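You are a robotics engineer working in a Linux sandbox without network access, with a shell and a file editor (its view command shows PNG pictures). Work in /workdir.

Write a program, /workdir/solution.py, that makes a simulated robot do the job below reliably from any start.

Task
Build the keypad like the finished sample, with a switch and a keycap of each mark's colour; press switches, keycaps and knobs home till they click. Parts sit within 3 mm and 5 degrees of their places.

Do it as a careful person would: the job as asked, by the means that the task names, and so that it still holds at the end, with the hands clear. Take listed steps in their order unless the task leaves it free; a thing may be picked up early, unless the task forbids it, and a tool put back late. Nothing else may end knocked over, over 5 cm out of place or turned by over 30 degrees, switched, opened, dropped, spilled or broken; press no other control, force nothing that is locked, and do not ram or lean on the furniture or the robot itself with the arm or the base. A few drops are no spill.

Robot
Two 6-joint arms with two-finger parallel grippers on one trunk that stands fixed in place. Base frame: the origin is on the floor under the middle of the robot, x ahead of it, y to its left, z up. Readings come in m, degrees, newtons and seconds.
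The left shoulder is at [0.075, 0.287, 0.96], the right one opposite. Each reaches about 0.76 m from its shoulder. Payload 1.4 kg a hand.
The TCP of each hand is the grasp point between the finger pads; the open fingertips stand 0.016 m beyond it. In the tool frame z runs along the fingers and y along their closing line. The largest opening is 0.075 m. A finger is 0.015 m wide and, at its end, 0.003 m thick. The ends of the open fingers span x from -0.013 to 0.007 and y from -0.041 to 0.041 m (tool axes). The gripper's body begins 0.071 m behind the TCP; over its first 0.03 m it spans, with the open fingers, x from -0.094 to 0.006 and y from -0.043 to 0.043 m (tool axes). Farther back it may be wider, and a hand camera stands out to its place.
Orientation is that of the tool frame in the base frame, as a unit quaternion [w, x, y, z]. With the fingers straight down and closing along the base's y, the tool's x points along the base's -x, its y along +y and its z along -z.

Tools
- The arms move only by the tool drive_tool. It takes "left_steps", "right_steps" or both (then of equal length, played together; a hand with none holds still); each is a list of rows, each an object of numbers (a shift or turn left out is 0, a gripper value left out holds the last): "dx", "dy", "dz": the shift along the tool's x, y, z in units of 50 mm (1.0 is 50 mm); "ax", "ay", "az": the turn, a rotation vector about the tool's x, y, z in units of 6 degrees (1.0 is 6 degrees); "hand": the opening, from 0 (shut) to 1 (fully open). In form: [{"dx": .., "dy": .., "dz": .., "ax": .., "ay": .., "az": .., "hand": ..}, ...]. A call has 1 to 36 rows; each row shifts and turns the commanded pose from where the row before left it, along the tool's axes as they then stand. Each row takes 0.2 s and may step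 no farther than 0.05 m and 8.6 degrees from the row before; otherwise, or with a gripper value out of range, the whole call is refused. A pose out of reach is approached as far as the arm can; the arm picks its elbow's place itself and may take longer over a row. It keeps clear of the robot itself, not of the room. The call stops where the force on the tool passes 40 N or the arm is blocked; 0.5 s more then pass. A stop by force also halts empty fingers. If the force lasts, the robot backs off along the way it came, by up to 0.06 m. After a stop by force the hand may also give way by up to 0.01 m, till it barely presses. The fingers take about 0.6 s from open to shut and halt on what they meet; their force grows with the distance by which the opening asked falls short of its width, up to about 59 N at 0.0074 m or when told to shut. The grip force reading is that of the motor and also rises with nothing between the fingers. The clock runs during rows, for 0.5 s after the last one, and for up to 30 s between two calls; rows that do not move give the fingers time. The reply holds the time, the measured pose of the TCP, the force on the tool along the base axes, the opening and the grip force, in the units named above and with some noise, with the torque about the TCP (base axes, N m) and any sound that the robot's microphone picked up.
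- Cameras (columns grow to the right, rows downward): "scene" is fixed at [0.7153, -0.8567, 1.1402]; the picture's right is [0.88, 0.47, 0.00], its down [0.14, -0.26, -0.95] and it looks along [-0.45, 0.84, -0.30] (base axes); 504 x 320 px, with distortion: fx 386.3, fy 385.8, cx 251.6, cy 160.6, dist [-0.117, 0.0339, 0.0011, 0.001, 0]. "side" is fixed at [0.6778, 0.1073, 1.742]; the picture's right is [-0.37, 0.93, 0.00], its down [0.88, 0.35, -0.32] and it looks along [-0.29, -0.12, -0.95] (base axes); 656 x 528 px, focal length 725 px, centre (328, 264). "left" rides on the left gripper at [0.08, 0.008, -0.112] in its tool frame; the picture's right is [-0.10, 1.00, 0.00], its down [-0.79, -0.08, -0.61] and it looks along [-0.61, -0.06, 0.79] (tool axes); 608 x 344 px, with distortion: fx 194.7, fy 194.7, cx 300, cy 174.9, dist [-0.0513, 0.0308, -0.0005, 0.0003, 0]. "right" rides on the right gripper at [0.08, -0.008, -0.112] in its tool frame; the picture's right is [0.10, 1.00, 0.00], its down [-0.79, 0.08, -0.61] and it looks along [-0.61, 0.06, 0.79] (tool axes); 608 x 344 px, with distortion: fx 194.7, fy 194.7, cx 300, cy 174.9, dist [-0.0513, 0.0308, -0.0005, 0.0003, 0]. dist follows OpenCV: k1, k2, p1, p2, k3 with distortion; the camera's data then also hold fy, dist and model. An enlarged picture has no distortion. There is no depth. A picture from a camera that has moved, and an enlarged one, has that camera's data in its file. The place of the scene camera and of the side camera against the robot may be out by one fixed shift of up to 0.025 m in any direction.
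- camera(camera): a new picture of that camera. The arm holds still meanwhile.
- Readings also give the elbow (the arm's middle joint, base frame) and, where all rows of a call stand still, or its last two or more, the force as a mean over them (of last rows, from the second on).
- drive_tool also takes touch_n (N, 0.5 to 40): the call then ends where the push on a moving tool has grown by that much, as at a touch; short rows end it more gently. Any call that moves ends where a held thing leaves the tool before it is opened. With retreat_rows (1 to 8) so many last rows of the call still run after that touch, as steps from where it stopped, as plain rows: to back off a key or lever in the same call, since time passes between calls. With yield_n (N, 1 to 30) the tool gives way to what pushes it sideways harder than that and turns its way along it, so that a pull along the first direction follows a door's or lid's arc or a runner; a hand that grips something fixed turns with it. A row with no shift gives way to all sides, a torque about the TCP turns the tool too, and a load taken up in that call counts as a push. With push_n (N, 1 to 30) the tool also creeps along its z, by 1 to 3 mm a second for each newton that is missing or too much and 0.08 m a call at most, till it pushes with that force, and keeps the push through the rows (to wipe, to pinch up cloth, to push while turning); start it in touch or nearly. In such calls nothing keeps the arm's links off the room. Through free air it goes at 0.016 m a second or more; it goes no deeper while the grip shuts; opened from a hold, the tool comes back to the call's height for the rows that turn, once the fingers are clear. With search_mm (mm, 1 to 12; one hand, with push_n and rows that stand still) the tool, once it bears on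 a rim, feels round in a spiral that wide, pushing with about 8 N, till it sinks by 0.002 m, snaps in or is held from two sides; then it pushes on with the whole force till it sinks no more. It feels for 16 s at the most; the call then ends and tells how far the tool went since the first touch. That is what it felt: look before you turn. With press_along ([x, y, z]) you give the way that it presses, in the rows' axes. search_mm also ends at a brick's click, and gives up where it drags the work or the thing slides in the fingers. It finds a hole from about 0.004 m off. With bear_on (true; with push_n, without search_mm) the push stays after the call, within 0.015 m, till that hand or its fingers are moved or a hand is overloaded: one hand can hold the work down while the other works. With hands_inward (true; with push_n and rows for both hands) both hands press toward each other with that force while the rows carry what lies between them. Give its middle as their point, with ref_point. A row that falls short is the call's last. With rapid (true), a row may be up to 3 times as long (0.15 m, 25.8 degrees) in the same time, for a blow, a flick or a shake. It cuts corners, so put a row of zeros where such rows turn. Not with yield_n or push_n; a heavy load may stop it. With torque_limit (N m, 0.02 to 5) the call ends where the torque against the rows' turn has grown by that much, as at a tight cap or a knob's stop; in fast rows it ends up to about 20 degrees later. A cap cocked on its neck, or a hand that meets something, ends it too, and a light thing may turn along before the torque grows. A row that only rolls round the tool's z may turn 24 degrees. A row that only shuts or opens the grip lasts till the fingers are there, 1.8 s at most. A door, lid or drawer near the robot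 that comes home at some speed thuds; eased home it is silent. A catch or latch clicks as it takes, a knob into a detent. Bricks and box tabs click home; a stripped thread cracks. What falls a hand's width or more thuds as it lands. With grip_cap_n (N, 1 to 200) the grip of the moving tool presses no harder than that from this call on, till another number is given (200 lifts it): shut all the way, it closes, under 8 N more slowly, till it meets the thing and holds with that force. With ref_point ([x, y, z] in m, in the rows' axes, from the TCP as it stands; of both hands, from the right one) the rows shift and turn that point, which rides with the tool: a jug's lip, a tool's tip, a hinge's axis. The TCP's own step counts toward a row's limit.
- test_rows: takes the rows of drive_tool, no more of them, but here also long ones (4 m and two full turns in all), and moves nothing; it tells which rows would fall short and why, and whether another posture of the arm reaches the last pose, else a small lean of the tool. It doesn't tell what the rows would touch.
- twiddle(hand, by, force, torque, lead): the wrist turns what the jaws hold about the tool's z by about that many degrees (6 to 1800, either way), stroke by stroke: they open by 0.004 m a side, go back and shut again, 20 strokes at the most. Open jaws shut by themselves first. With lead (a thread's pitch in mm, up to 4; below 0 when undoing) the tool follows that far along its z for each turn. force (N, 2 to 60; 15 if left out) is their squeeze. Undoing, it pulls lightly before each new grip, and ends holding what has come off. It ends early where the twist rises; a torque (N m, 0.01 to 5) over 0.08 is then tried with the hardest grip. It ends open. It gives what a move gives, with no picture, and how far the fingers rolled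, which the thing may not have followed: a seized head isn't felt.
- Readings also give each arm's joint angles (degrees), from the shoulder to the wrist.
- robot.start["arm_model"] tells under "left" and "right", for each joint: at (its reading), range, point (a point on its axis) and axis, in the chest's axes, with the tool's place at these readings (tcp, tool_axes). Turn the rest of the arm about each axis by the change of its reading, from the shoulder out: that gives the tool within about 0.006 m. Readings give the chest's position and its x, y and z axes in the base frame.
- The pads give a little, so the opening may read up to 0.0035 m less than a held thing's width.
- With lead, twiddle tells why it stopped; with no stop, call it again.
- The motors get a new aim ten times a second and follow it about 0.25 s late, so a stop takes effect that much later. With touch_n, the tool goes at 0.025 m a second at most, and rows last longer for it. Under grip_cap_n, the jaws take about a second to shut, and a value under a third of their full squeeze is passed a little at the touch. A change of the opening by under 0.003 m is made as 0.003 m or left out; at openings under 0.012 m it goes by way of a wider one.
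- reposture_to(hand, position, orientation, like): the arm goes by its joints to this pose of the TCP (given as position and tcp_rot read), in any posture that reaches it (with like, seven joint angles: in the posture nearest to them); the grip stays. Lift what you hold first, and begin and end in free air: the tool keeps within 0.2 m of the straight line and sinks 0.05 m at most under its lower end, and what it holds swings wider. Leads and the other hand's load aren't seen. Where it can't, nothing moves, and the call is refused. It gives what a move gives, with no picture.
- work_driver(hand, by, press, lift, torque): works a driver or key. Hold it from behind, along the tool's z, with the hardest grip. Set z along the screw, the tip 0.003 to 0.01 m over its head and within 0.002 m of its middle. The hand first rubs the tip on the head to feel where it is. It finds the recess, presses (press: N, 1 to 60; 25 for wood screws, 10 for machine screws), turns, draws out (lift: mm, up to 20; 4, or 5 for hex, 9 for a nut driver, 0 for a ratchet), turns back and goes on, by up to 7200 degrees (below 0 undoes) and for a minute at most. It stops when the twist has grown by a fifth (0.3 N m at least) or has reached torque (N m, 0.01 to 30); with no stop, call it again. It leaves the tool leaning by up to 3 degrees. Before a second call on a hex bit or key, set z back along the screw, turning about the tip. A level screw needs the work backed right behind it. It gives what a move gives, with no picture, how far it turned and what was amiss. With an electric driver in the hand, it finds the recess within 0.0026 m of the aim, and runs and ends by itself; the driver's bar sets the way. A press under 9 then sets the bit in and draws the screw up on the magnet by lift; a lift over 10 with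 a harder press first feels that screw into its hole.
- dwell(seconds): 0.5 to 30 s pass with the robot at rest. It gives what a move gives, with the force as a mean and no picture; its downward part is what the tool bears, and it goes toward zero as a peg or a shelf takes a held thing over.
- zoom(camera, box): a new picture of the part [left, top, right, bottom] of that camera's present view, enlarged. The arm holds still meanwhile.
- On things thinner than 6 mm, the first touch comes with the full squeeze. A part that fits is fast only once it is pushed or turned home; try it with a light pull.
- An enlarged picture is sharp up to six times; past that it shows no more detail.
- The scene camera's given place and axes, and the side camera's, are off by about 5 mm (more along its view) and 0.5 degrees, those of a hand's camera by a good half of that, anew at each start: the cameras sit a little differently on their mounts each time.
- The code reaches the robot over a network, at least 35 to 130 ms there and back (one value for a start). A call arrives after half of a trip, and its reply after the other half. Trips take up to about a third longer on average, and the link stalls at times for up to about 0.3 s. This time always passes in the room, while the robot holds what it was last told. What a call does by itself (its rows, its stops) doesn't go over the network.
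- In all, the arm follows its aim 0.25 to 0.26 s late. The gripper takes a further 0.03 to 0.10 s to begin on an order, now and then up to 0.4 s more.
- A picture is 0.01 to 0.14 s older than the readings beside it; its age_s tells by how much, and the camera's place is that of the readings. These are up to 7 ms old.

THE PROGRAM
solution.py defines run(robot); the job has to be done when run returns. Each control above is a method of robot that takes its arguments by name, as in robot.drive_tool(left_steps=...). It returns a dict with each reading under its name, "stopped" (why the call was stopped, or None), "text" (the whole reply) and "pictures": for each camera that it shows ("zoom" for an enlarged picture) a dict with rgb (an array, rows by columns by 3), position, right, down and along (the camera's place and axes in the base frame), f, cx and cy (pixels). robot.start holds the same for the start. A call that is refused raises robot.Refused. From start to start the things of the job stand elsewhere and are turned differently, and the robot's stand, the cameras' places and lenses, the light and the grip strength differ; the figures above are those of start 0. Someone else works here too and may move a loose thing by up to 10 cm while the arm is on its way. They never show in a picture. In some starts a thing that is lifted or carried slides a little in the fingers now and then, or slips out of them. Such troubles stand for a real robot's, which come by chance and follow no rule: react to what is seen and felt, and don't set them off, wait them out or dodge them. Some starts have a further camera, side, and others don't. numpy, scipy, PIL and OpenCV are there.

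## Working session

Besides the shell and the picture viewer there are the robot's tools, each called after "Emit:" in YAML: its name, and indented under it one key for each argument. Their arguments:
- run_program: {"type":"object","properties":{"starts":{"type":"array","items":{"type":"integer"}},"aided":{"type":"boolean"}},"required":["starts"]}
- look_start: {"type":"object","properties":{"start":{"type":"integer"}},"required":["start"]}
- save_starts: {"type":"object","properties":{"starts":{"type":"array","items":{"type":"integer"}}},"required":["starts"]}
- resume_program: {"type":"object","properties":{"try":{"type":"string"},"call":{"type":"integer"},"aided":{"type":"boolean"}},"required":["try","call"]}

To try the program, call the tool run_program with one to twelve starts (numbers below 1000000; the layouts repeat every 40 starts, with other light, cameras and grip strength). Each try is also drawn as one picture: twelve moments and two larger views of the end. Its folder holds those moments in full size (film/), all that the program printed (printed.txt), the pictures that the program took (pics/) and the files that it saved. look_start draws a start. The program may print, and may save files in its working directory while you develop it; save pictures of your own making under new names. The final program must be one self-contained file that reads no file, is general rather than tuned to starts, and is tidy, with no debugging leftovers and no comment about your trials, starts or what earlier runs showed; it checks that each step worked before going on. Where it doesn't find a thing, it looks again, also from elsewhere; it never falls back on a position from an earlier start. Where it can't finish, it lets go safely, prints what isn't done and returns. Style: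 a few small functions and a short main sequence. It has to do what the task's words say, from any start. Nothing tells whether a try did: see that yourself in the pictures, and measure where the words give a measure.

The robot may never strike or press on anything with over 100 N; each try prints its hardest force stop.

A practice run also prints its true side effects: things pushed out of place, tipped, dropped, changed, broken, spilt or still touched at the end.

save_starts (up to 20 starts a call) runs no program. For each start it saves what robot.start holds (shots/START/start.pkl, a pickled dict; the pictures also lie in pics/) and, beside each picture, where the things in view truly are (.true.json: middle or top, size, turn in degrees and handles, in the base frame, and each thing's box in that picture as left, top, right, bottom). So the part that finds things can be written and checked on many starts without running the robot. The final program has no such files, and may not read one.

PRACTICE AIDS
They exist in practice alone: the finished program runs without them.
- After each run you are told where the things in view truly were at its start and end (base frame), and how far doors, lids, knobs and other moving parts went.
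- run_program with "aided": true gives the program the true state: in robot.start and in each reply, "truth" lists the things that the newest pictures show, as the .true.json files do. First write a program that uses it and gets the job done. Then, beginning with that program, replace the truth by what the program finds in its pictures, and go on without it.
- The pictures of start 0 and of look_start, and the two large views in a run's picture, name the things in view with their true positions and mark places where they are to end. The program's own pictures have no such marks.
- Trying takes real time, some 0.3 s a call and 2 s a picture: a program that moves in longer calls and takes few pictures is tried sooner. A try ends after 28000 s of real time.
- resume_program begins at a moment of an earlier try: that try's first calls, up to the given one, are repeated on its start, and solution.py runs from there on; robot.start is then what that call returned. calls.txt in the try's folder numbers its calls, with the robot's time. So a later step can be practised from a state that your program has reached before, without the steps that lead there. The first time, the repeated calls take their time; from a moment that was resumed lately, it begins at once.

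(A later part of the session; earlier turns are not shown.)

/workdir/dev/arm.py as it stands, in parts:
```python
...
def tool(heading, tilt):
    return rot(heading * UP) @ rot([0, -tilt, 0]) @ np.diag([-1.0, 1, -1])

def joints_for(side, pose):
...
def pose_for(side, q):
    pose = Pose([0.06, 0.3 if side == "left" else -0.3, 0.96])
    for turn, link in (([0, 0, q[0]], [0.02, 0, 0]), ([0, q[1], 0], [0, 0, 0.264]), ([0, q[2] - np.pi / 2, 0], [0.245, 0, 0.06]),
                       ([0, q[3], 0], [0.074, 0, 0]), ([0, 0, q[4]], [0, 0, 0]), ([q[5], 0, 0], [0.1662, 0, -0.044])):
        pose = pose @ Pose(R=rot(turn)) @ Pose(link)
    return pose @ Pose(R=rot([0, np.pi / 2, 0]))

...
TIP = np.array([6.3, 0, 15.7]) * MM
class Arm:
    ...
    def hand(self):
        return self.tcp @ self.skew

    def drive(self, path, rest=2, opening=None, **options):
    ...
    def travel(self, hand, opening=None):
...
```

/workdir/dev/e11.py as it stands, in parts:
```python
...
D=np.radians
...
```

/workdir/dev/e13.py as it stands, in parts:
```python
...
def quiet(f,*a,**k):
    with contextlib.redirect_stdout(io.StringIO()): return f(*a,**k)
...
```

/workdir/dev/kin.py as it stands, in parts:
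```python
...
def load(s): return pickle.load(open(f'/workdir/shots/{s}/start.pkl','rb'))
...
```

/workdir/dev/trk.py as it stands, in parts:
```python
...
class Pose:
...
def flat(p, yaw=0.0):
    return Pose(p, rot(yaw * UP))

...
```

```bash
cd /workdir; ls; ls dev runs; wc -l dev/*.py; cat dev/trk.py
```

```text
dev
pics
runs
shots
solution.py
start0
view
dev:
__pycache__
an1.py
an2.py
an3.py
arm.py
dim2.py
dim3.py
dim4.py
dims.py
e1.py
e10.py
e11.py
e12.py
e13.py
e2.py
e3.py
e4.py
e5.py
e6.py
e7.py
e8.py
e9.py
fing.py
fing2.py
fit0.py
grid.py
kin.py
lib0.py
lib1.py
maps.py
reach.py
reach2.py
sheet.py
sheet2.py
show.py
trk.py
vis0.py

runs:
003_start0
005_start12
006_start12
007_start12
008_start12
009_start12
010_start12
011_start12
012_start12
013_start12
014_start12
015_start12
016_start12
017_start12
018_start12
   28 dev/an1.py
   21 dev/an2.py
   12 dev/an3.py
  130 dev/arm.py
   42 dev/dim2.py
   18 dev/dim3.py
   12 dev/dim4.py
   33 dev/dims.py
   21 dev/e1.py
   57 dev/e10.py
   73 dev/e11.py
   17 dev/e12.py
   29 dev/e13.py
   29 dev/e2.py
   37 dev/e3.py
   32 dev/e4.py
   19 dev/e5.py
   38 dev/e6.py
   47 dev/e7.py
   27 dev/e8.py
   47 dev/e9.py
   16 dev/fing.py
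   19 dev/fing2.py
  122 dev/fit0.py
   20 dev/grid.py
   45 dev/kin.py
   70 dev/lib0.py
   75 dev/lib1.py
   15 dev/maps.py
   48 dev/reach.py
   23 dev/reach2.py
   13 dev/sheet.py
   17 dev/sheet2.py
   10 dev/show.py
  178 dev/trk.py
   12 dev/vis0.py
 1452 total
import cv2
import numpy as np
from scipy.spatial import ConvexHull
from scipy.spatial.transform import Rotation
np.set_printoptions(precision=4,suppress=True,linewidth=170)
MM = 0.001
UP = np.array([0.0, 0.0, 1.0])

def rot(v):
    return Rotation.from_rotvec(v).as_matrix()

def rotvec(R):
    return Rotation.from_matrix(R).as_rotvec()

class Pose:
    def __init__(self, p=(0, 0, 0), R=np.eye(3)):
        self.p, self.R = np.array(p, float), np.array(R, float)
    def __matmul__(self, other):
        if isinstance(other, Pose):
            return Pose(self @ other.p, self.R @ other.R)
        return np.asarray(other) @ self.R.T + self.p
    @property
    def inv(self):
        return Pose(-self.R.T @ self.p, self.R.T)
    def __repr__(s): return f'<{(s.p*1000).round(2)} {np.degrees(rotvec(s.R)).round(2)}>'

def flat(p, yaw=0.0):
    return Pose(p, rot(yaw * UP))

def ring(hx, hy, z, r=0.0, x=0.0, y=0.0):
    arc = np.linspace(0, np.pi / 2, 7 if r else 1)
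    return [(x + a * (hx - r + r * np.cos(t)), y + b * (hy - r + r * np.sin(t)), z)
            for a in (-1, 1) for b in (-1, 1) for t in arc]

class Solid:
    def __init__(self, *rings, crease=25):
        self.points = np.unique(np.vstack(rings).round(4), axis=0) * MM
        hull = ConvexHull(self.points)
        a, k = np.nonzero(hull.neighbors > np.arange(len(hull.neighbors))[:, None])
        faces = hull.equations[np.c_[a, hull.neighbors[a, k]]]
        ends = self.points[hull.simplices[a[:, None], (k[:, None] + [1, 2]) % 3]]
        bend = np.degrees(np.arccos(np.clip((faces[:, 0, :3] * faces[:, 1, :3]).sum(1), -1, 1)))
        self.faces, self.ends, self.sharp = faces[bend > 0.01], ends[bend > 0.01], bend[bend > 0.01] > crease
        self.planes = np.unique(hull.equations.round(7), axis=0)

    def edges(self, eye):
        front = (self.faces @ np.r_[eye, 1] > 0).sum(1)
        return self.ends[(front == 1) | (front == 2) & self.sharp]

    def hides(self, eye, points, grow):
        start = self.planes @ np.r_[eye, 1] - grow
        slope = (points - eye) @ self.planes[:, :3].T + 1e-12
        cut = -start / slope
        return np.where(slope < 0, cut, 0).max(1) < np.where(slope > 0, cut, 1).min(1).clip(None, 1)

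def patch(hx, hy, z, r=0.0, x=0.0, y=0.0):
    return Solid(ring(hx, hy, z - 0.02, r, x, y), ring(hx, hy, z, r, x, y), crease=180)

def prism(hx, hy, z0, z1, r=0.0, x=0.0, y=0.0):
    return Solid(ring(hx, hy, z0, r, x, y), ring(hx, hy, z1, r, x, y))

class View:
    def __init__(self, picture):
        axes = np.array([picture["right"], picture["down"], picture["along"]]).T
        self.pose = Pose(picture["position"], Rotation.from_matrix(axes).as_matrix())
        self.f, self.centre = picture["f"], np.array([picture["cx"], picture["cy"]]) - 0.5
        self.rgb = picture["rgb"]
        self.smooth = cv2.GaussianBlur(self.rgb.astype(np.float32), (0, 0), 0.8)
        self.screens = []

    def pixel(self, points):
        v = self.pose.inv @ points
        return v[..., :2] / v[..., 2:] * self.f + self.centre

    def outline(self, model, pose, step=4.0):
        eye = pose.inv @ self.pose.p
        ends = np.vstack([solid.edges(eye) for solid in model])
        span = np.diff(self.pixel(pose @ ends), axis=1)[:, 0]
        length = np.linalg.norm(span, axis=1) + 1e-9
        total = np.r_[0, np.cumsum(length)]
        at = np.arange(step / 2, total[-1], step)
        k = np.searchsorted(total, at) - 1
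        points = ends[k, 0] + (ends[k, 1] - ends[k, 0]) * ((at - total[k]) / length[k])[:, None]
        u = self.pixel(pose @ points)
        seen = np.all((u > 3) & (u < np.array(self.rgb.shape[1::-1]) - 4), axis=1)
        for solid in model:
            seen[seen] = ~solid.hides(eye, points[seen], -0.04 * MM)
        for solids, where in self.screens:
            for solid in solids:
                seen[seen] = ~solid.hides(where.inv @ self.pose.p, where.inv @ pose @ points[seen], 0.5 * MM)
        return points[seen], (span[k, ::-1] * [1, -1] / length[k, None])[seen]

    def nearest_edges(self, u, normal, reach):
        s = np.arange(-reach - 2, reach + 3)
        along = normal[:, ::-1] * [1, -1]
        grid = u[:, None] + s[:, None] * normal[:, None]
        profile = sum(cv2.remap(self.smooth, (grid + o * along[:, None]).astype(np.float32), None, cv2.INTER_LINEAR,
                                borderMode=cv2.BORDER_REPLICATE) for o in (-2, 0, 2)) / 3
        g = np.linalg.norm(profile[:, 2:] - profile[:, :-2], axis=2)
        before, mid, after = g[:, :-2], g[:, 1:-1], g[:, 2:]
        strength = mid ** 2 / (mid ** 2 + 10 ** 2) * ((mid >= before) & (mid > after))
        pick = np.arange(len(u)), np.argmax(strength * mid ** 0.3 * np.exp(-(s[2:-2] / reach) ** 2), axis=1)
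        fine = 0.5 * (before - after)[pick] / np.minimum((before + after - 2 * mid)[pick], -1e-6)
        return s[2:-2][pick[1]] + fine.clip(-1, 1), strength[pick]

def grain(image, blur):
    gx, gy = (cv2.Sobel(image, -1, i, 1 - i) / 8 for i in (1, 0))
    xx, xy, yy = ((a * b).sum(2) for a, b in ((gx, gx), (gx, gy), (gy, gy)))
    return cv2.GaussianBlur(np.dstack([xx - yy, 2 * xy]) / (xx + yy + 4.0 ** 2)[..., None], (0, 0), blur)

def align(view, model, poses, reach):
    field = cv2.copyMakeBorder(grain(view.smooth, 1.5), *[reach] * 4, cv2.BORDER_CONSTANT)
    best = -1, poses[0]
    for pose in poses:
        points, n = view.outline(model, pose, 5.0)
        if len(points) < 12: continue
        u = view.pixel(pose @ points).round().astype(int)
        lo = u.min(0)
        stencil = np.zeros((*(u.max(0) - lo + 1)[::-1], 2), np.float32)
        np.add.at(stencil, tuple((u - lo).T[::-1]), np.c_[n[:, 0] ** 2 - n[:, 1] ** 2, 2 * n[:, 0] * n[:, 1]] / len(u))
        h, w = stencil.shape[:2]
        score = cv2.matchTemplate(field[lo[1]:lo[1] + h + 2 * reach, lo[0]:lo[0] + w + 2 * reach], stencil, cv2.TM_CCORR)
        _, top, _, at = cv2.minMaxLoc(score)
        if top > best[0]:
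            middle = u.mean(0) - view.centre
            a, b = (np.r_[x, view.f] / np.hypot(np.hypot(*x), view.f) for x in (middle, middle + at - reach))
            best = top, view.pose @ Pose(R=rot(np.cross(a, b))) @ view.pose.inv @ pose
    return best

def refine(view, model, pose, doubt, reaches=(6, 4, 3, 2), prior=None):
    """doubt: sigmas of shift (m) and turn (rad) along the thing's axes"""
    prior = prior or pose
    stiff = np.diag(np.asarray(doubt, float) ** -2)
    for reach in reaches:
        points, normal = view.outline(model, pose)
        if len(points) < 12:
            return pose, 0.0
        u = view.pixel(pose @ points)
        offset, strength = view.nearest_edges(u, normal, reach)
        edge = u + offset[:, None] * normal
        for _ in range(3):
            local = view.pose.inv @ pose
            v = local @ points
            miss = ((edge - view.pixel(pose @ points)) * normal).sum(1)
            pull = np.c_[normal, -(normal * v[:, :2]).sum(1) / v[:, 2]] * (view.f / v[:, 2:]) @ local.R
            J = np.c_[pull, np.cross(points, pull)]
            weight = strength / (1 + (miss / (reach / 5)) ** 2) / 0.8 ** 2
            drift = prior.inv @ pose
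            d = np.linalg.solve(J.T * weight @ J + stiff, J.T * weight @ miss - stiff @ np.r_[drift.p, rotvec(drift.R)])
            pose = pose @ Pose(d[:3], rot(d[3:]))
    view.cost = (miss, strength)
    return pose, float(np.mean(strength * (np.abs(miss) < 1)))

def draw(view, model, pose, k=1):
    im = cv2.resize(view.rgb[:, :, ::-1], None, fx=k, fy=k, interpolation=cv2.INTER_CUBIC)
    for a in view.pixel(pose @ view.outline(model, pose)[0]):
        cv2.circle(im, tuple(int(v) for v in ((a + 0.5) * k - 0.5) * 16), 10, (255, 255, 0), -1, cv2.LINE_AA, 4)
    return im

def switch(bw=13.9, b0=0.55, fh=6.9, tw=13.26, th=11.2, dw=7.2, sw=4.1, sh=15.0, st=1.2):
    return [prism(bw / 2, bw / 2, b0, 5), Solid(ring(7.8, 7.8, 5), ring(7.8, 7.8, fh), ring(tw / 2, tw / 2, th), crease=10),
            patch(dw / 2, dw / 2, th + 0.02), prism(sw / 2, st / 2, th, sh), prism(st / 2, sw / 2, th, sh)]
def cap(z0=0., mw=17.27, mh=4.75, tw=14.7, h=9.35, r0=1.4, r1=1.9):
    return [Solid(ring(9, 9, z0, r0), ring(mw / 2, mw / 2, mh, (r0 + r1) / 2), ring(tw / 2, tw / 2, h, r1), crease=40)]
def case(h=16., r=4., sock=14.44, mw=14.09, mh=9.09, my=16.45, fw=14.1, fh=6.2, fz=7.1, px=76., pr=3., ph=19., pc=1., L=93., W=24.):
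    B = [prism(L, W, 0, h, r)]
    for x in (np.arange(6) - 2.5) * 19.05:
        B += [patch(sock / 2, sock / 2, h, x=x), patch(mw / 2, mh / 2, h, x=x, y=-my),
              Solid(ring(fw / 2, 0.01, h - fz - fh / 2, x=x, y=-W), ring(fw / 2, 0.01, h - fz + fh / 2, x=x, y=-W), crease=180)]
    return B + [Solid(ring(pr, pr, h, pr, x), ring(pr, pr, h + ph - pc, pr, x), ring(pr - pc, pr - pc, h + ph, pr - pc, x)) for x in (-px, px)]
def bezel(h=8., r=4., wx=58.2, wy=10.4, wr=1., hr=3.45, px=76., W=24.):
    return [prism(93, W, 0, h, r), patch(wx, wy, h, wr)] + [patch(hr, hr, h, hr, x) for x in (-px, px)]
def knob(r=10., h=16., c=1., c0=0.5):
    return [Solid(ring(r, r, c0, r), ring(r, r, h - c, r), ring(r - c, r - c, h, r - c))]
def fingers(w, x0=-5.0, x1=-27.5, t0=2.8, t1=6.5, tf=6.5, zt=15.3, xb=7.0, gap=0.0, c=0.7):
    P = [(xb, 0, zt), (xb, t0, zt), (x0, 0, zt), (x0, t0, zt), (xb - c, t0 - 1.4, 16), (xb - c, t0 - c, 16), (x0 + c, t0 - 1.4, 16), (x0 + c, t0 - c, 16),
         (xb, 0, -6), (xb, t1, -6), (x1, 0, -6), (x1, tf, -6)]
    return [Solid([(x, s * (y + w * 500 + gap), z) for x, y, z in P]) for s in (-1, 1)]
```

```bash
cd /workdir; cat dev/arm.py; cat dev/e11.py
```

```text
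from trk import *
TABLE = 0.75
STIFFNESS = np.array([80, 80, 80, 10, 10, 10.0])
SWITCH = switch(13.85, 0.55, 7.0, 13.25, 11.2, 7.2, 4.1, 15.05, 1.35)
CAP = cap(0, 17.45, 4.2, 14.45, 9.5, 1.3, 1.7)
CASE = case(14.0, 4.2, 14.34, 14.08, 9.1, 16.48, 14.1, 6.2, 7.04, 76, 3.0, 19.4, 1.1, 93.05, 24.05)
BEZEL = bezel(8, 4.2, 58.4, 10.33, 1.5, 3.4)
KNOB = knob()
def tool(heading, tilt):
    return rot(heading * UP) @ rot([0, -tilt, 0]) @ np.diag([-1.0, 1, -1])

def joints_for(side, pose):
    wrist = pose @ [-0.044, 0, -0.1662] - [0.06, 0.3 if side == "left" else -0.3, 0.96]
    swing = np.arctan2(wrist[1], wrist[0])
    R = rot(-swing * UP) @ pose.R
    yaw, pitch = np.arcsin(np.clip(R[1, 2], -1, 1)), np.arctan2(-R[2, 2], R[0, 2])
    y = (rot([0, pitch, 0]) @ rot(yaw * UP)).T @ R[:, 1]
    out, up = np.hypot(*wrist[:2]) - 0.02 - 0.074 * np.cos(pitch), wrist[2] + 0.074 * np.sin(pitch)
    upper, fore, span = 0.264, np.hypot(0.245, 0.06), np.hypot(out, up)
    corner = lambda a, b, c: np.arccos(np.clip((a * a + b * b - c * c) / (2 * a * b), -1, 1))
    shoulder = np.pi / 2 - np.arctan2(up, out) - corner(upper, span, fore)
    elbow = np.pi - corner(upper, fore, span) + np.arctan2(0.06, 0.245)
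    return np.array([swing, shoulder, elbow, pitch - shoulder - elbow + np.pi / 2, yaw, np.arctan2(y[2], y[1])])

def pose_for(side, q):
    pose = Pose([0.06, 0.3 if side == "left" else -0.3, 0.96])
    for turn, link in (([0, 0, q[0]], [0.02, 0, 0]), ([0, q[1], 0], [0, 0, 0.264]), ([0, q[2] - np.pi / 2, 0], [0.245, 0, 0.06]),
                       ([0, q[3], 0], [0.074, 0, 0]), ([0, 0, q[4]], [0, 0, 0]), ([q[5], 0, 0], [0.1662, 0, -0.044])):
        pose = pose @ Pose(R=rot(turn)) @ Pose(link)
    return pose @ Pose(R=rot([0, np.pi / 2, 0]))

def raised(pose, height):
    return Pose(pose.p + height * UP, pose.R)

TIP = np.array([6.3, 0, 15.7]) * MM
class Arm:
    def __init__(self, robot, side):
        self.robot, self.side, self.skew = robot, side, Pose()
        self.read(robot.start)
        self.aim = self.tcp
        self.lens = View(robot.start["pictures"][side])
        self.mount = self.tcp.inv @ self.lens.pose
        self.n = 0

    def read(self, reply):
        self.reply = reply
        w, x, y, z = reply[self.side + "_tcp_rot"]
        self.tcp = Pose(reply[self.side + "_position"], Rotation.from_quat([x, y, z, w]).as_matrix())
        self.width = reply[self.side + "_width"]

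    @property
    def hand(self):
        return self.tcp @ self.skew

    def drive(self, path, rest=2, opening=None, **options):
        rows = []
        for pose in path:
            step = self.aim.inv @ pose
            n = int(max(np.linalg.norm(step.p) / 0.045, np.linalg.norm(rotvec(step.R)) / 0.14)) + 1
            origin = self.aim
            for k in range(1, n + 1):
                goal = origin @ Pose(step.p * k / n, rot(rotvec(step.R) * k / n))
                row, self.aim = self.aim.inv @ goal, goal
                rows.append(dict(zip(("dx", "dy", "dz", "ax", "ay", "az"), np.r_[row.p / 0.05, np.degrees(rotvec(row.R)) / 6].tolist())))
        rows += [{"dx": 0.0} for _ in range(rest)]
        if opening is not None:
            rows[0]["hand"] = opening / 0.075
        heard = ""
        for k in range(0, len(rows), 36):
            self.read(self.robot.drive_tool(**{self.side + "_steps": rows[k:k + 36]}, **options))
            heard += str(self.reply.get("heard", ""))
            if self.reply["stopped"]:
                print('STOP', self.reply["stopped"])
                self.aim = self.tcp
                break
        if heard: print('heard', heard)
        return heard

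    def grip(self, opening):
        self.read(self.robot.drive_tool(**{self.side + "_steps": [{"hand": opening / 0.075}]}))

    def travel(self, hand, opening=None):
        goal = hand @ self.skew.inv
        start, end = joints_for(self.side, self.aim), joints_for(self.side, goal)
        n = int(max(np.abs(end - start).max() / 0.09, np.linalg.norm(goal.p - self.aim.p) / 0.03)) + 1
        path = []
        for k in np.arange(1, n + 1) / n:
            pose = pose_for(self.side, start + (end - start) * k)
            path.append(raised(pose, max(0, self.aim.p[2] * (1 - k) + goal.p[2] * k - pose.p[2])))
        self.drive(path, opening=opening)

    def shift(self, move, turn=np.eye(3), pace=0.01, **options):
        n = int(max(np.linalg.norm(move) / pace, np.linalg.norm(rotvec(turn)) / 0.09)) + 1
        return self.drive([Pose(self.aim.p + move * k, rot(rotvec(turn) * k) @ self.aim.R) for k in np.arange(1, n + 1) / n], **options)

    def settle(self, hand, within=1 * MM, tries=3):
        goal = hand @ self.skew.inv
        for _ in range(tries):
            move, turn = goal.p - self.tcp.p, goal.R @ self.tcp.R.T
            if np.linalg.norm(move) < within and np.linalg.norm(rotvec(turn)) < 0.015:
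                break
            self.shift(move, turn)

    def look(self, point, zoom):
        self.lens.pose = self.tcp @ self.mount
        size = np.array(self.lens.rgb.shape[1::-1])
        half = size / zoom / 2
        middle = np.clip(self.lens.pixel(point), half, size - half)
        view = View(self.robot.zoom(camera=self.side, box=np.r_[middle - half, middle + half].tolist())["pictures"]["zoom"])
        view.screens = [(fingers(self.width), self.hand)]
        return view

    def lean(self, force, point=TIP):
        q = joints_for(self.side, self.tcp)
        here = pose_for(self.side, q) @ point
        return np.array([(pose_for(self.side, q + d) @ point - here) @ force / 1e-6 for d in np.eye(6) * 1e-6]) / STIFFNESS

    def press(self, force, point=TIP):
        q, give = joints_for(self.side, self.aim), self.lean(force, point)
        path = [pose_for(self.side, q + give * k) for k in (.15, .3, .45, .6, .75, .9, 1, 1, 1, .7, .4, .15, 0)]
        self.gap = np.linalg.norm(path[7].p - self.tcp.p)
        return self.drive(path, rest=0)

    def fit(self, view, model, pose, doubt, reach=0, tag='fit', yaws=(0,)):
        s = None
        if reach: s, pose = align(view, model, [pose @ flat((0, 0, 0), y) for y in yaws], reach)
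        pose, q = refine(view, model, pose, doubt, (10, 6, 4, 3, 2) if reach else (6, 4, 3, 2))
        self.n += 1; cv2.imwrite(f'fit_{self.side[0]}{self.n:03d}_{tag}.jpg', draw(view, model, pose))
        return pose, q
LOOSE = [0.01] * 3 + [0.06] * 3
import sys; sys.path.insert(0,'/workdir/dev')
from arm import *
D=np.radians
def pick(a,M,pose,tilt,height,op=0.03,sym=False):
    G=tool(0,tilt);grasp=Pose(np.array([-0.005*np.cos(tilt)**4,0,height])-G@TIP,G)
    a.travel(raised(pose@grasp,0.05),op)
    for h,z,reach in((0.05,4,70),(0.012,6,50),(0,6,25),(0,6,0),(0,6,0)):
        if h<0.05: a.settle(raised(pose@grasp,h),tries=1 if h else 3,within=0.7*MM)
        v=a.look(pose@[0,0,0.008],z);pose,q=a.fit(v,M,pose,[.01]*3+([.03,.03,1e-4] if sym else [.06]*3),reach,'part');e=(pose@grasp).inv@a.hand
        print('part',pose,round(q,2),e)
        if h==0 and abs((pose.inv@a.hand@TIP)[2]-height)<0.8*MM and np.linalg.norm(e.p)<2*MM: break
    a.grip(0);print('width',a.width)
    h=a.hand.inv@pose;y=h.R[:,1];h.R=rot(np.cross(y,[0,1,0]))@h.R;h.p[1]=0
    a.held,a.M=h,M;a.shift(0.05*UP);print('tip height',(h.inv@TIP*1000).round(1))
def see(a,C,seat,z=4,reach=25,holding=True):
    v=a.look(C[0]@seat.p,z)
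    if holding:
        p,q=a.fit(v,a.M,a.hand@a.held,[.0005]*3+[.01]*3,0,'held');d=(a.hand@a.held).inv@p;a.held=a.hand.inv@p
        v.screens.append((a.M,p))
    C[0],qc=a.fit(v,CASE,C[0],LOOSE,reach,'case')
    if holding:
        e=(C[0]@seat).inv@a.hand@a.held;print('  rel',e,'held',round(q,2),(d.p*1000).round(1),'case',round(qc,2),a.reply.get(a.side+'_mean force'));return e
    return v
def hover(a,C,seat,hs):
    a.shift(0.02*UP);a.travel(raised(C[0]@seat,0.035)@a.held.inv);see(a,C,seat,3,45)
    for h in hs:
        a.settle(raised(C[0]@seat,h)@a.held.inv,0.7*MM,3 if h<0.006 else 1);e=see(a,C,seat)
    return e
def wiggle(a,amp,turns=3):
    c=a.aim;n=turns*6
    a.drive([Pose(c.p+amp*min(1,(k+1)/2)*(1-k/n)*np.array([np.cos(k*np.pi/3),np.sin(k*np.pi/3),0]),c.R) for k in range(n+1)])
def lies(a,C,seat,M,reach=15):
    v=see(a,C,seat,holding=False);v.screens.append((CASE[:1],C[0]));p,q=a.fit(v,M,C[0]@seat,[.002]*3+[.03]*3,reach,'lies');print('lies',(C[0]@seat).inv@p,round(q,2))
def poke(a,C,seat,top,fs,M):
    R=a.hand.R;a.grip(0);goal=lambda h:Pose(C[0]@seat.p+(top+h)*UP-R@TIP,R)
    a.settle(goal(0.006),0.7*MM,3);see(a,C,seat,holding=False)
    tip=lambda:print('  tip',((C[0].inv@a.hand@TIP-seat.p-top*UP)*1000).round(1),a.reply.get(a.side+'_mean force'))
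    for i in range(4):
        m=goal(0).p-a.hand.p;m[2]=-0.004 if i<3 else -0.002
        a.shift(m if i<2 else m*UP);see(a,C,seat,holding=False);tip()
    for f in fs:
        h=a.press(-f*UP);print(f,round(a.gap,3),h)
        if h or a.reply['stopped']: break
    see(a,C,seat,holding=False);tip()
    a.shift(0.04*UP);lies(a,C,seat,M)
def run(robot):
    a=Arm(robot,'left');a.skew=Pose([-0.0029,0.0035,-0.0003])
    C=[flat([0.52,0.07,0.752],D(-90))]
    pick(a,SWITCH,flat([0.455,0.076,0.75],D(-64)),D(15),0.0075,0.026)
    seat=flat([-2.5*0.01905,0,0.009],D(90))
    e=hover(a,C,seat,(0.016,0.008))
    for i in range(4):
        m=(C[0]@seat).p-(a.hand@a.held).p;m[2]=-0.0045;a.shift(m,pace=0.004);e=see(a,C,seat)
        if e.p[2]<0.0025: break
        if i>0:
            wiggle(a,0.005);e=see(a,C,seat)
            if e.p[2]<0.0025: break
    a.grip(0.021);a.shift(0.03*UP);lies(a,C,seat,SWITCH)
    poke(a,C,seat,0.0126,(8,11,14,17,20,24),SWITCH)
    pick(a,CAP,flat([0.453,-0.027,0.75],D(-1)),D(20),0.006)
    seat=flat([-2.5*0.01905,0,0.014+0.0062],D(90))
    e=hover(a,C,seat,(0.016,0.008,0.004))
    for i in range(3):
        m=(C[0]@seat).p-(a.hand@a.held).p;m[2]=-0.003;a.shift(m,pace=0.004);e=see(a,C,seat)
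    a.grip(0.023);a.shift(0.03*UP);lies(a,C,seat,CAP)
    poke(a,C,seat,0.0095,(4,6,8,11,14,17,20,24),CAP)
    pick(a,KNOB,flat([0.545,-0.075,0.75],D(-38)),D(37),0.006,0.034,True)
    seat=flat([-0.076,0,0.014+0.0194],D(70))
    e=hover(a,C,seat,(0.016,0.008,0.003))
    for i in range(5):
        m=(C[0]@seat).p-(a.hand@a.held).p;m[2]=-0.004;a.shift(m,pace=0.004);e=see(a,C,seat)
    a.grip(0.027);a.shift(0.03*UP);seat=raised(seat,e.p[2]);lies(a,C,seat,KNOB,30)
    poke(a,C,seat,0.016,(4,6,8,11,14,17,20,24),KNOB)
```

View /workdir/start0/pics/000_side.png

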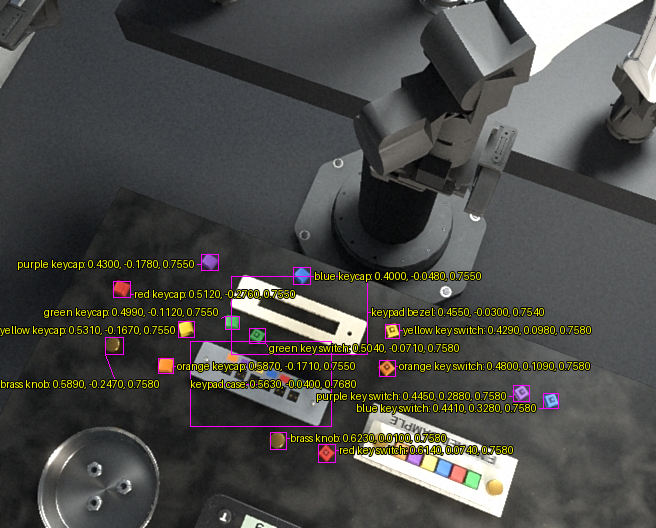

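```bash
cd /workdir; cat dev/e13.py; cat dev/kin.py; cat dev/maps.py; cat dev/show.py; cat dev/reach2.py; ls shots/12 shots/12/pics; python3 -c "
import json
for t in json.load(open('shots/12/pics/000_scene.true.json')) if True else []: print(t)
" | cut -c1-400 | head -40
```

```text
import sys; sys.path.insert(0,'/workdir/dev')
from e11 import *
import builtins,io,contextlib
def quiet(f,*a,**k):
    with contextlib.redirect_stdout(io.StringIO()): return f(*a,**k)
def spiral(a,r0,r1,turns,per=6):
    c=a.aim;n=turns*per
    a.drive([Pose(c.p+(r0+(r1-r0)*k/n)*np.array([np.cos(k*2*np.pi/per),np.sin(k*2*np.pi/per),0]),c.R) for k in range(n+1)]+[c])
def run(robot):
    a=Arm(robot,'left');a.skew=Pose([-0.0029,0.0035,-0.0003])
    C=[flat([0.52,0.07,0.752],D(-90))]
    pick(a,SWITCH,flat([0.397,0.204,0.75],D(41)),D(22),0.0053,0.028)
    seat=flat([0.5*0.01905,0,0.014],D(90));rng=np.random.default_rng(0)
    e=hover(a,C,seat,(0.012,));f=lambda e:(e.p*1000).round(1)
    for t in range(18):
        mode='ABC'[t%3];ang=rng.uniform(0,7);off=(0 if mode=='A' else 0.002)*np.array([np.cos(ang),np.sin(ang),0])
        a.settle(raised(C[0]@seat,0.011)@a.held.inv,2*MM,2);e=quiet(see,a,C,seat)
        a.settle(raised(C[0]@seat,0.003)@Pose(off)@a.held.inv,0.6*MM,2);e=quiet(see,a,C,seat);o=f'{mode} hover {f(e)}'
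        m=(C[0]@seat@off)-(a.hand@a.held).p;m[2]-=0.008;m[:2]*=0.5
        a.shift(m,pace=0.003);e=quiet(see,a,C,seat);o+=f" down {f(e)} {a.reply['left_mean force'][2]}"
        if e.p[2]>-0.0015:
            if mode=='C':
                a.drive([],rest=2,push_n=6,search_mm=4,press_along=(a.aim.R.T@-UP).tolist());e=quiet(see,a,C,seat);o+=f" search {f(e)} "+str([l for l in a.reply['text'].split('\n') if not l.startswith(('left','right','chest'))])
                a.shift(0.03*UP);a.aim=a.tcp
            else:
                for r0,r1 in((.002,.005),(.005,.008),(.008,.011)):
                    spiral(a,r0,r1,3);e=quiet(see,a,C,seat);o+=f" sp {f(e)}"
                    if e.p[2]<-0.0015: break
        print(o);a.shift(0.016*UP)
import numpy as np, pickle, glob, json
from scipy.spatial.transform import Rotation as Rot
def load(s): return pickle.load(open(f'/workdir/shots/{s}/start.pkl','rb'))
def truth(s):
    th={}
    for f in glob.glob(f'/workdir/shots/{s}/pics/*.true.json'):
        for t in json.load(open(f))['things']:
            th[(t['name'],tuple(t['centre']))]=t
    return list(th.values())
def rot(v):
    a=np.linalg.norm(v)
    if a<1e-12: return np.eye(3)
    x,y,z=v/a
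    K=np.array([[0,-z,y],[z,0,-x],[-y,x,0]])
    return np.eye(3)+np.sin(a)*K+(1-np.cos(a))*K@K
J=[0,1,3,4,5,6]
class Kin:
    def __init__(s,st,side):
        m=st['arm_model'][side]
        s.at=np.radians(np.array(m['at'])[J]); s.lim=np.radians(np.array(m['range'])[J])
        s.pt=np.array(m['point'])[J]+np.array(st['chest position']); ax=np.array(m['axis'])[J]
        s.ax=ax/np.linalg.norm(ax,axis=1)[:,None]
        s.p0=np.array(m['tcp'])+np.array(st['chest position']); s.R0=Rot.from_matrix(np.array(m['tool_axes']).T).as_matrix()
    def fk(s,q,jac=False):
        R=np.eye(3);t=np.zeros(3);A=[];P=[]
        for i in range(6):
            A.append(R@s.ax[i]);P.append(R@s.pt[i]+t)
            Ri=rot(s.ax[i]*(q[i]-s.at[i]))
            t=R@(s.pt[i]-Ri@s.pt[i])+t;R=R@Ri
        p=R@s.p0+t
        if not jac: return p,R@s.R0
        A=np.array(A);P=np.array(P)
        return p,R@s.R0,np.vstack([np.cross(A,p-P).T,A.T]),P
if __name__=='__main__':
    np.set_printoptions(precision=4,suppress=True,linewidth=150)
    for st in (0,1,2):
      d=load(st)
      for side in('left','right'):
        k=Kin(d,side)
        p,R,Jm,P=k.fk(np.radians([0,0,90,0,90,0]),True)
        print(side,p,'\n',R,'\n',P,'\n',Jm[3:].T)
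        if st==0 and side=='left': print(k.fk(np.radians([32.4,31.7,59.9,87.2,89.7,32.3])))
      if st==1:break
    for s in range(40):
        print(s,[(t['centre'][:2],t['yaw']) for t in truth(s) if t['name'] in('keypad case','keypad bezel')],len(truth(s)), 'side' in load(s)['pictures'])
import sys,cv2,numpy as np
from kin import load,truth
def ortho(p,res=0.002,x0=0.2,x1=0.76,y0=-0.45,y1=0.6,z=0.755):
    X,Y=np.meshgrid(np.arange(x1,x0,-res),np.arange(y1,y0,-res),indexing='ij')
    V=(np.stack([X,Y,X*0+z],-1)-p['position'])@np.array([p['right'],p['down'],p['along']]).T
    u=V[...,:2]/V[...,2:]*p['f']+[p['cx']-.5,p['cy']-.5]
    return cv2.remap(p['rgb'][:,:,::-1].copy(),u[...,0].astype('f4'),u[...,1].astype('f4'),cv2.INTER_LINEAR)
ims=[]
for s in range(int(sys.argv[1]),int(sys.argv[2])):
    im=ortho(load(s)['pictures']['side']);im=(255*(im/255.)**0.7).astype('u1')
    px=lambda x,y:(int((0.6-y)/0.002),int((0.76-x)/0.002))
    for y in(.3,-.3): cv2.circle(im,px(0.06,y),int(0.49/0.002),(0,255,255),1)
    cv2.putText(im,str(s),(5,20),0,0.7,(0,255,0),2);ims.append(im)
while len(ims)%3: ims.append(ims[0]*0)
cv2.imwrite('/workdir/view/g.png',np.vstack([np.hstack(ims[i:i+3]) for i in range(0,len(ims),3)]))
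import cv2,glob,sys,os
from grid import grid
d=sorted(glob.glob('/workdir/runs/*'))[-1] if sys.argv[1]=='-' else glob.glob(f'/workdir/runs/{sys.argv[1]}*')[0]
cols=int(sys.argv[2]);fs=[]
for p in sys.argv[3:]: fs+=[f for f in sorted(glob.glob(d+'/'+p)) if '/000_' not in f or '000' in p]
ims=[]
for f in fs:
    im=cv2.imread(f);k=min(1,608/im.shape[1],346/im.shape[0])*float(os.environ.get('K',1));im=cv2.resize(im,None,fx=k,fy=k,interpolation=cv2.INTER_AREA)
    cv2.putText(im,f.split('/')[-1][:-4],(4,16),0,0.55,(0,255,255),1);ims.append(im)
grid(ims,cols,'/workdir/view/g.png');print(d,len(ims))
from lib0 import *
from kin import truth
def ok(q,m=3): 
    if q is None: return False
    q=np.degrees(q);return q[2]>30 and abs(q[3])<88-m and abs(q[5])<118-m and abs(q[4])<84 and q[1]<114
def mint(side,pts,head,dzs=(0,0.025)):
    for t in range(0,66,2):
        R=tool(head,t)
        if all(ok(ik(side,np.array(p)+[0,0,dz]-R@[0.003,0,0.016],R)) for p in pts for dz in dzs): return t
    return 99
def best(pts,heads,sides=('left','right')): return min(mint(s,pts,h) for s in sides for h in heads)
W=[]
for s in range(40):
    T=truth(s);o=f'{s:2d} '
    c=[t for t in T if t['name']=='keypad case'][0];b=[t for t in T if t['name']=='keypad bezel'][0]
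    ax=lambda c:np.array([np.cos(np.radians(c['yaw'])),np.sin(np.radians(c['yaw'])),0])
    p=np.array(c['centre'][:2]+[0.77]);u=ax(c);y=c['yaw']
    o+=f"case {p[:2]} {y:5.0f} along {max(best([p+u*k],(y+90,y-90)) for k in (-.048,-.01,.01,.048))} across {max(best([p+u*k],(y,y+180)) for k in (-.048,0,.048))} any {max(best([p+u*k],(y,y+90,y-90,y+180)) for k in (-.048,-.01,.01,.048))} post {[best([p+u*k+[0,0,.02]],range(-90,91,15)) for k in (-.076,.076)]} bezplace {min(best([p+u*k+[0,0,.01]],(y,y+180)) for k in(-.04,0,.04))}"
    p=np.array(b['centre'][:2]+[0.752]);u=ax(b);y=b['yaw']
    o+=f" bezpick {best([p],(y,y+180))} parts "
    w=sorted(best([t['centre'][:2]+[0.755]],range(-90,91,15) if 'knob' in t['name'] else t['yaw']+np.arange(4)*90) for t in T if 'keypad' not in t['name'])
    print(o,w[-4:]);W+=w
print(np.histogram(W,range(0,70,5)))
shots/12:
pics
start.pkl

shots/12/pics:
000_left.json
000_left.png
000_left.true.json
000_right.json
000_right.png
000_right.true.json
000_scene.json
000_scene.png
000_scene.true.json
000_side.json
000_side.png
000_side.true.json
time_s
things
```

```bash
cd /workdir; cat > dev/e14.py <<'E'
import sys; sys.path.insert(0,'/workdir/dev')
from e11 import *
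from e13 import quiet
def run(robot):
    a=Arm(robot,'left');a.skew=Pose([-0.0029,0.0035,-0.0003])
    C=[flat([0.52,0.07,0.752],D(-90))]
    seat=flat([0.5*0.01905,0,0.014],D(90));R=tool(0,D(22))
    a.travel(Pose(C[0]@seat.p+0.04*UP-R@TIP,R),0.014)
    quiet(see,a,C,seat,3,45,False)
    c=a.aim;rng=np.random.default_rng(0)
    rad=c.p-[0.06,0.3,0];rad[2]=0;rad/=np.linalg.norm(rad);tan=np.cross(UP,rad);B=np.array([rad,tan,UP])
    P=lambda *v:Pose(c.p+np.array(v)@B*MM,c.R)
    q0=joints_for('left',c)
    def dith(off):
        q=joints_for('left',P(*off));amp=D(np.array([1.0,1.2,1.0,1.0,1.0,1.0]))
        return [pose_for('left',q+amp*(1-k/10)*(-1)**k) for k in range(10) for _ in range(2)]+[P(*off)]
    cycles={'updown':lambda o:[P(*(o+v)) for v in([0,0,10],[0,0,20],[0,0,20],[0,0,15],[0,0,10],[0,0,5],[0,0,0])],
      'sweep':lambda o:[P(*(o+v)) for v in([0,0,10],[0,12,20],[0,12,20],[0,6,20],[0,0,15],[0,0,10],[0,0,5],[0,0,0])],
      'slow':lambda o:[P(*(o+v)) for v in [[0,0,10],[0,12,20],[0,12,20]]+[[0,max(0,12-2*k),20-2*k] for k in range(1,11)]],
      'fast':lambda o:[P(*(o+v)) for v in([0,0,10],[0,12,20],[0,12,20],[0,0,20],[0,0,20],[0,0,0])],
      'dither':dith}
    for name,cy in cycles.items():
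        out=[];cam=[];qs=[]
        for i in range(8):
            o=np.r_[rng.uniform(-2,2,2),0]
            a.drive(cy(o),rest=1)
            out.append(B@(a.tcp.p-c.p)*1000-o);qs.append(np.degrees(joints_for('left',a.tcp)-joints_for('left',a.aim)))
            quiet(see,a,C,seat,4,25,False);cam.append(B@(C[0].R@(C[0].inv@a.hand@TIP))*1000-o)
        print(name,'read',np.mean(out,0).round(2),np.std(out,0).round(2),'cam',np.std(cam,0).round(2),'\n  q',np.mean(qs,0).round(2),np.std(qs,0).round(2))
E
cp dev/e14.py solution.py
```

```text
(no output)
```

Emit:
run_program:
  starts: [12]

```text
start 12: the program ran to its end; ended at 133 s after 82 calls; force stops 0; side effects: none; picture: runs/019_start12/film.png
truly, at the start (base frame, m): keypad case middle [0.52, 0.07, 0.768], turned -90.0 degrees; keypad bezel middle [0.405, 0.07, 0.754], turned -90.0 degrees; green key switch middle [0.455, 0.076, 0.758], turned -64.0 degrees; green keycap middle [0.594, -0.094, 0.755], turned -81.0 degrees; red key switch middle [0.42, 0.402, 0.758], turned -45.0 degrees; red keycap middle [0.569, -0.165, 0.755], turned -166.0 degrees; blue key switch middle [0.458, 0.026, 0.758], turned 21.0 degrees; blue keycap middle [0.499, -0.077, 0.755], turned 17.0 degrees; yellow key switch middle [0.394, 0.266, 0.758], turned -176.0 degrees; yellow keycap middle [0.417, -0.079, 0.755], turned 64.0 degrees; purple key switch middle [0.45, 0.273, 0.758], turned -144.0 degrees; purple keycap middle [0.573, -0.024, 0.755], turned -126.0 degrees; orange key switch middle [0.397, 0.204, 0.758], turned -49.0 degrees; orange keycap middle [0.453, -0.027, 0.755], turned -1.0 degrees; brass knob middle [0.545, -0.075, 0.758], turned -105.0 degrees; brass knob middle [0.413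, -0.211, 0.758], turned -152.0 degrees
truly, at the end (base frame, m): keypad case middle [0.52, 0.07, 0.768], turned -90.0 degrees; keypad bezel middle [0.405, 0.07, 0.754], turned -90.0 degrees; green key switch middle [0.455, 0.076, 0.758], turned -64.0 degrees; green keycap middle [0.594, -0.094, 0.755], turned -81.0 degrees; red key switch middle [0.42, 0.402, 0.758], turned -45.0 degrees; red keycap middle [0.569, -0.165, 0.755], turned -166.0 degrees; blue key switch middle [0.458, 0.026, 0.758], turned 21.0 degrees; blue keycap middle [0.499, -0.077, 0.755], turned 17.0 degrees; yellow key switch middle [0.394, 0.266, 0.758], turned -176.0 degrees; yellow keycap middle [0.417, -0.079, 0.755], turned 64.0 degrees; purple key switch middle [0.45, 0.273, 0.758], turned -144.0 degrees; purple keycap middle [0.573, -0.024, 0.755], turned -126.0 degrees; orange key switch middle [0.397, 0.204, 0.758], turned -49.0 degrees; orange keycap middle [0.453, -0.027, 0.755], turned -1.0 degrees; brass knob middle [0.545, -0.075, 0.758], turned -105.0 degrees; brass knob middle [0.413, -0.211, 0.758], turned -152.0 degrees
updown read [ 0.23 -0.6   4.34] [0.66 0.76 1.18] cam [0.64 1.47 1.19] 
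  q [ 0.03 -0.49 -0.07  0.31 -0.3   0.02] [0.09 0.12 0.2  0.11 0.07 0.1 ]
sweep read [-0.49 -0.23  5.96] [0.61 0.27 0.74] cam [0.59 0.23 0.87] 
  q [ 0.03 -0.87  0.27  0.26 -0.2   0.07] [0.03 0.11 0.23 0.14 0.06 0.09]
slow read [ 0.8  -0.9   6.62] [0.98 0.31 0.6 ] cam [0.95 0.34 0.61] 
  q [-0.01 -0.51 -0.56  0.78 -0.3   0.07] [0.04 0.22 0.47 0.25 0.05 0.04]
fast read [ 2.35 -0.2   7.17] [0.55 0.24 1.09] cam [0.57 0.32 1.16] 
  q [ 0.03 -0.13 -1.38  1.21 -0.16  0.02] [0.03 0.08 0.21 0.17 0.03 0.03]
dither read [ 0.43 -0.82  1.5 ] [0.72 0.26 1.55] cam [0.8  0.22 1.62] 
  q [-0.1   0.1  -0.55  0.53  0.05 -0.11] [0.05 0.17 0.16 0.12 0.15 0.1 ]
```

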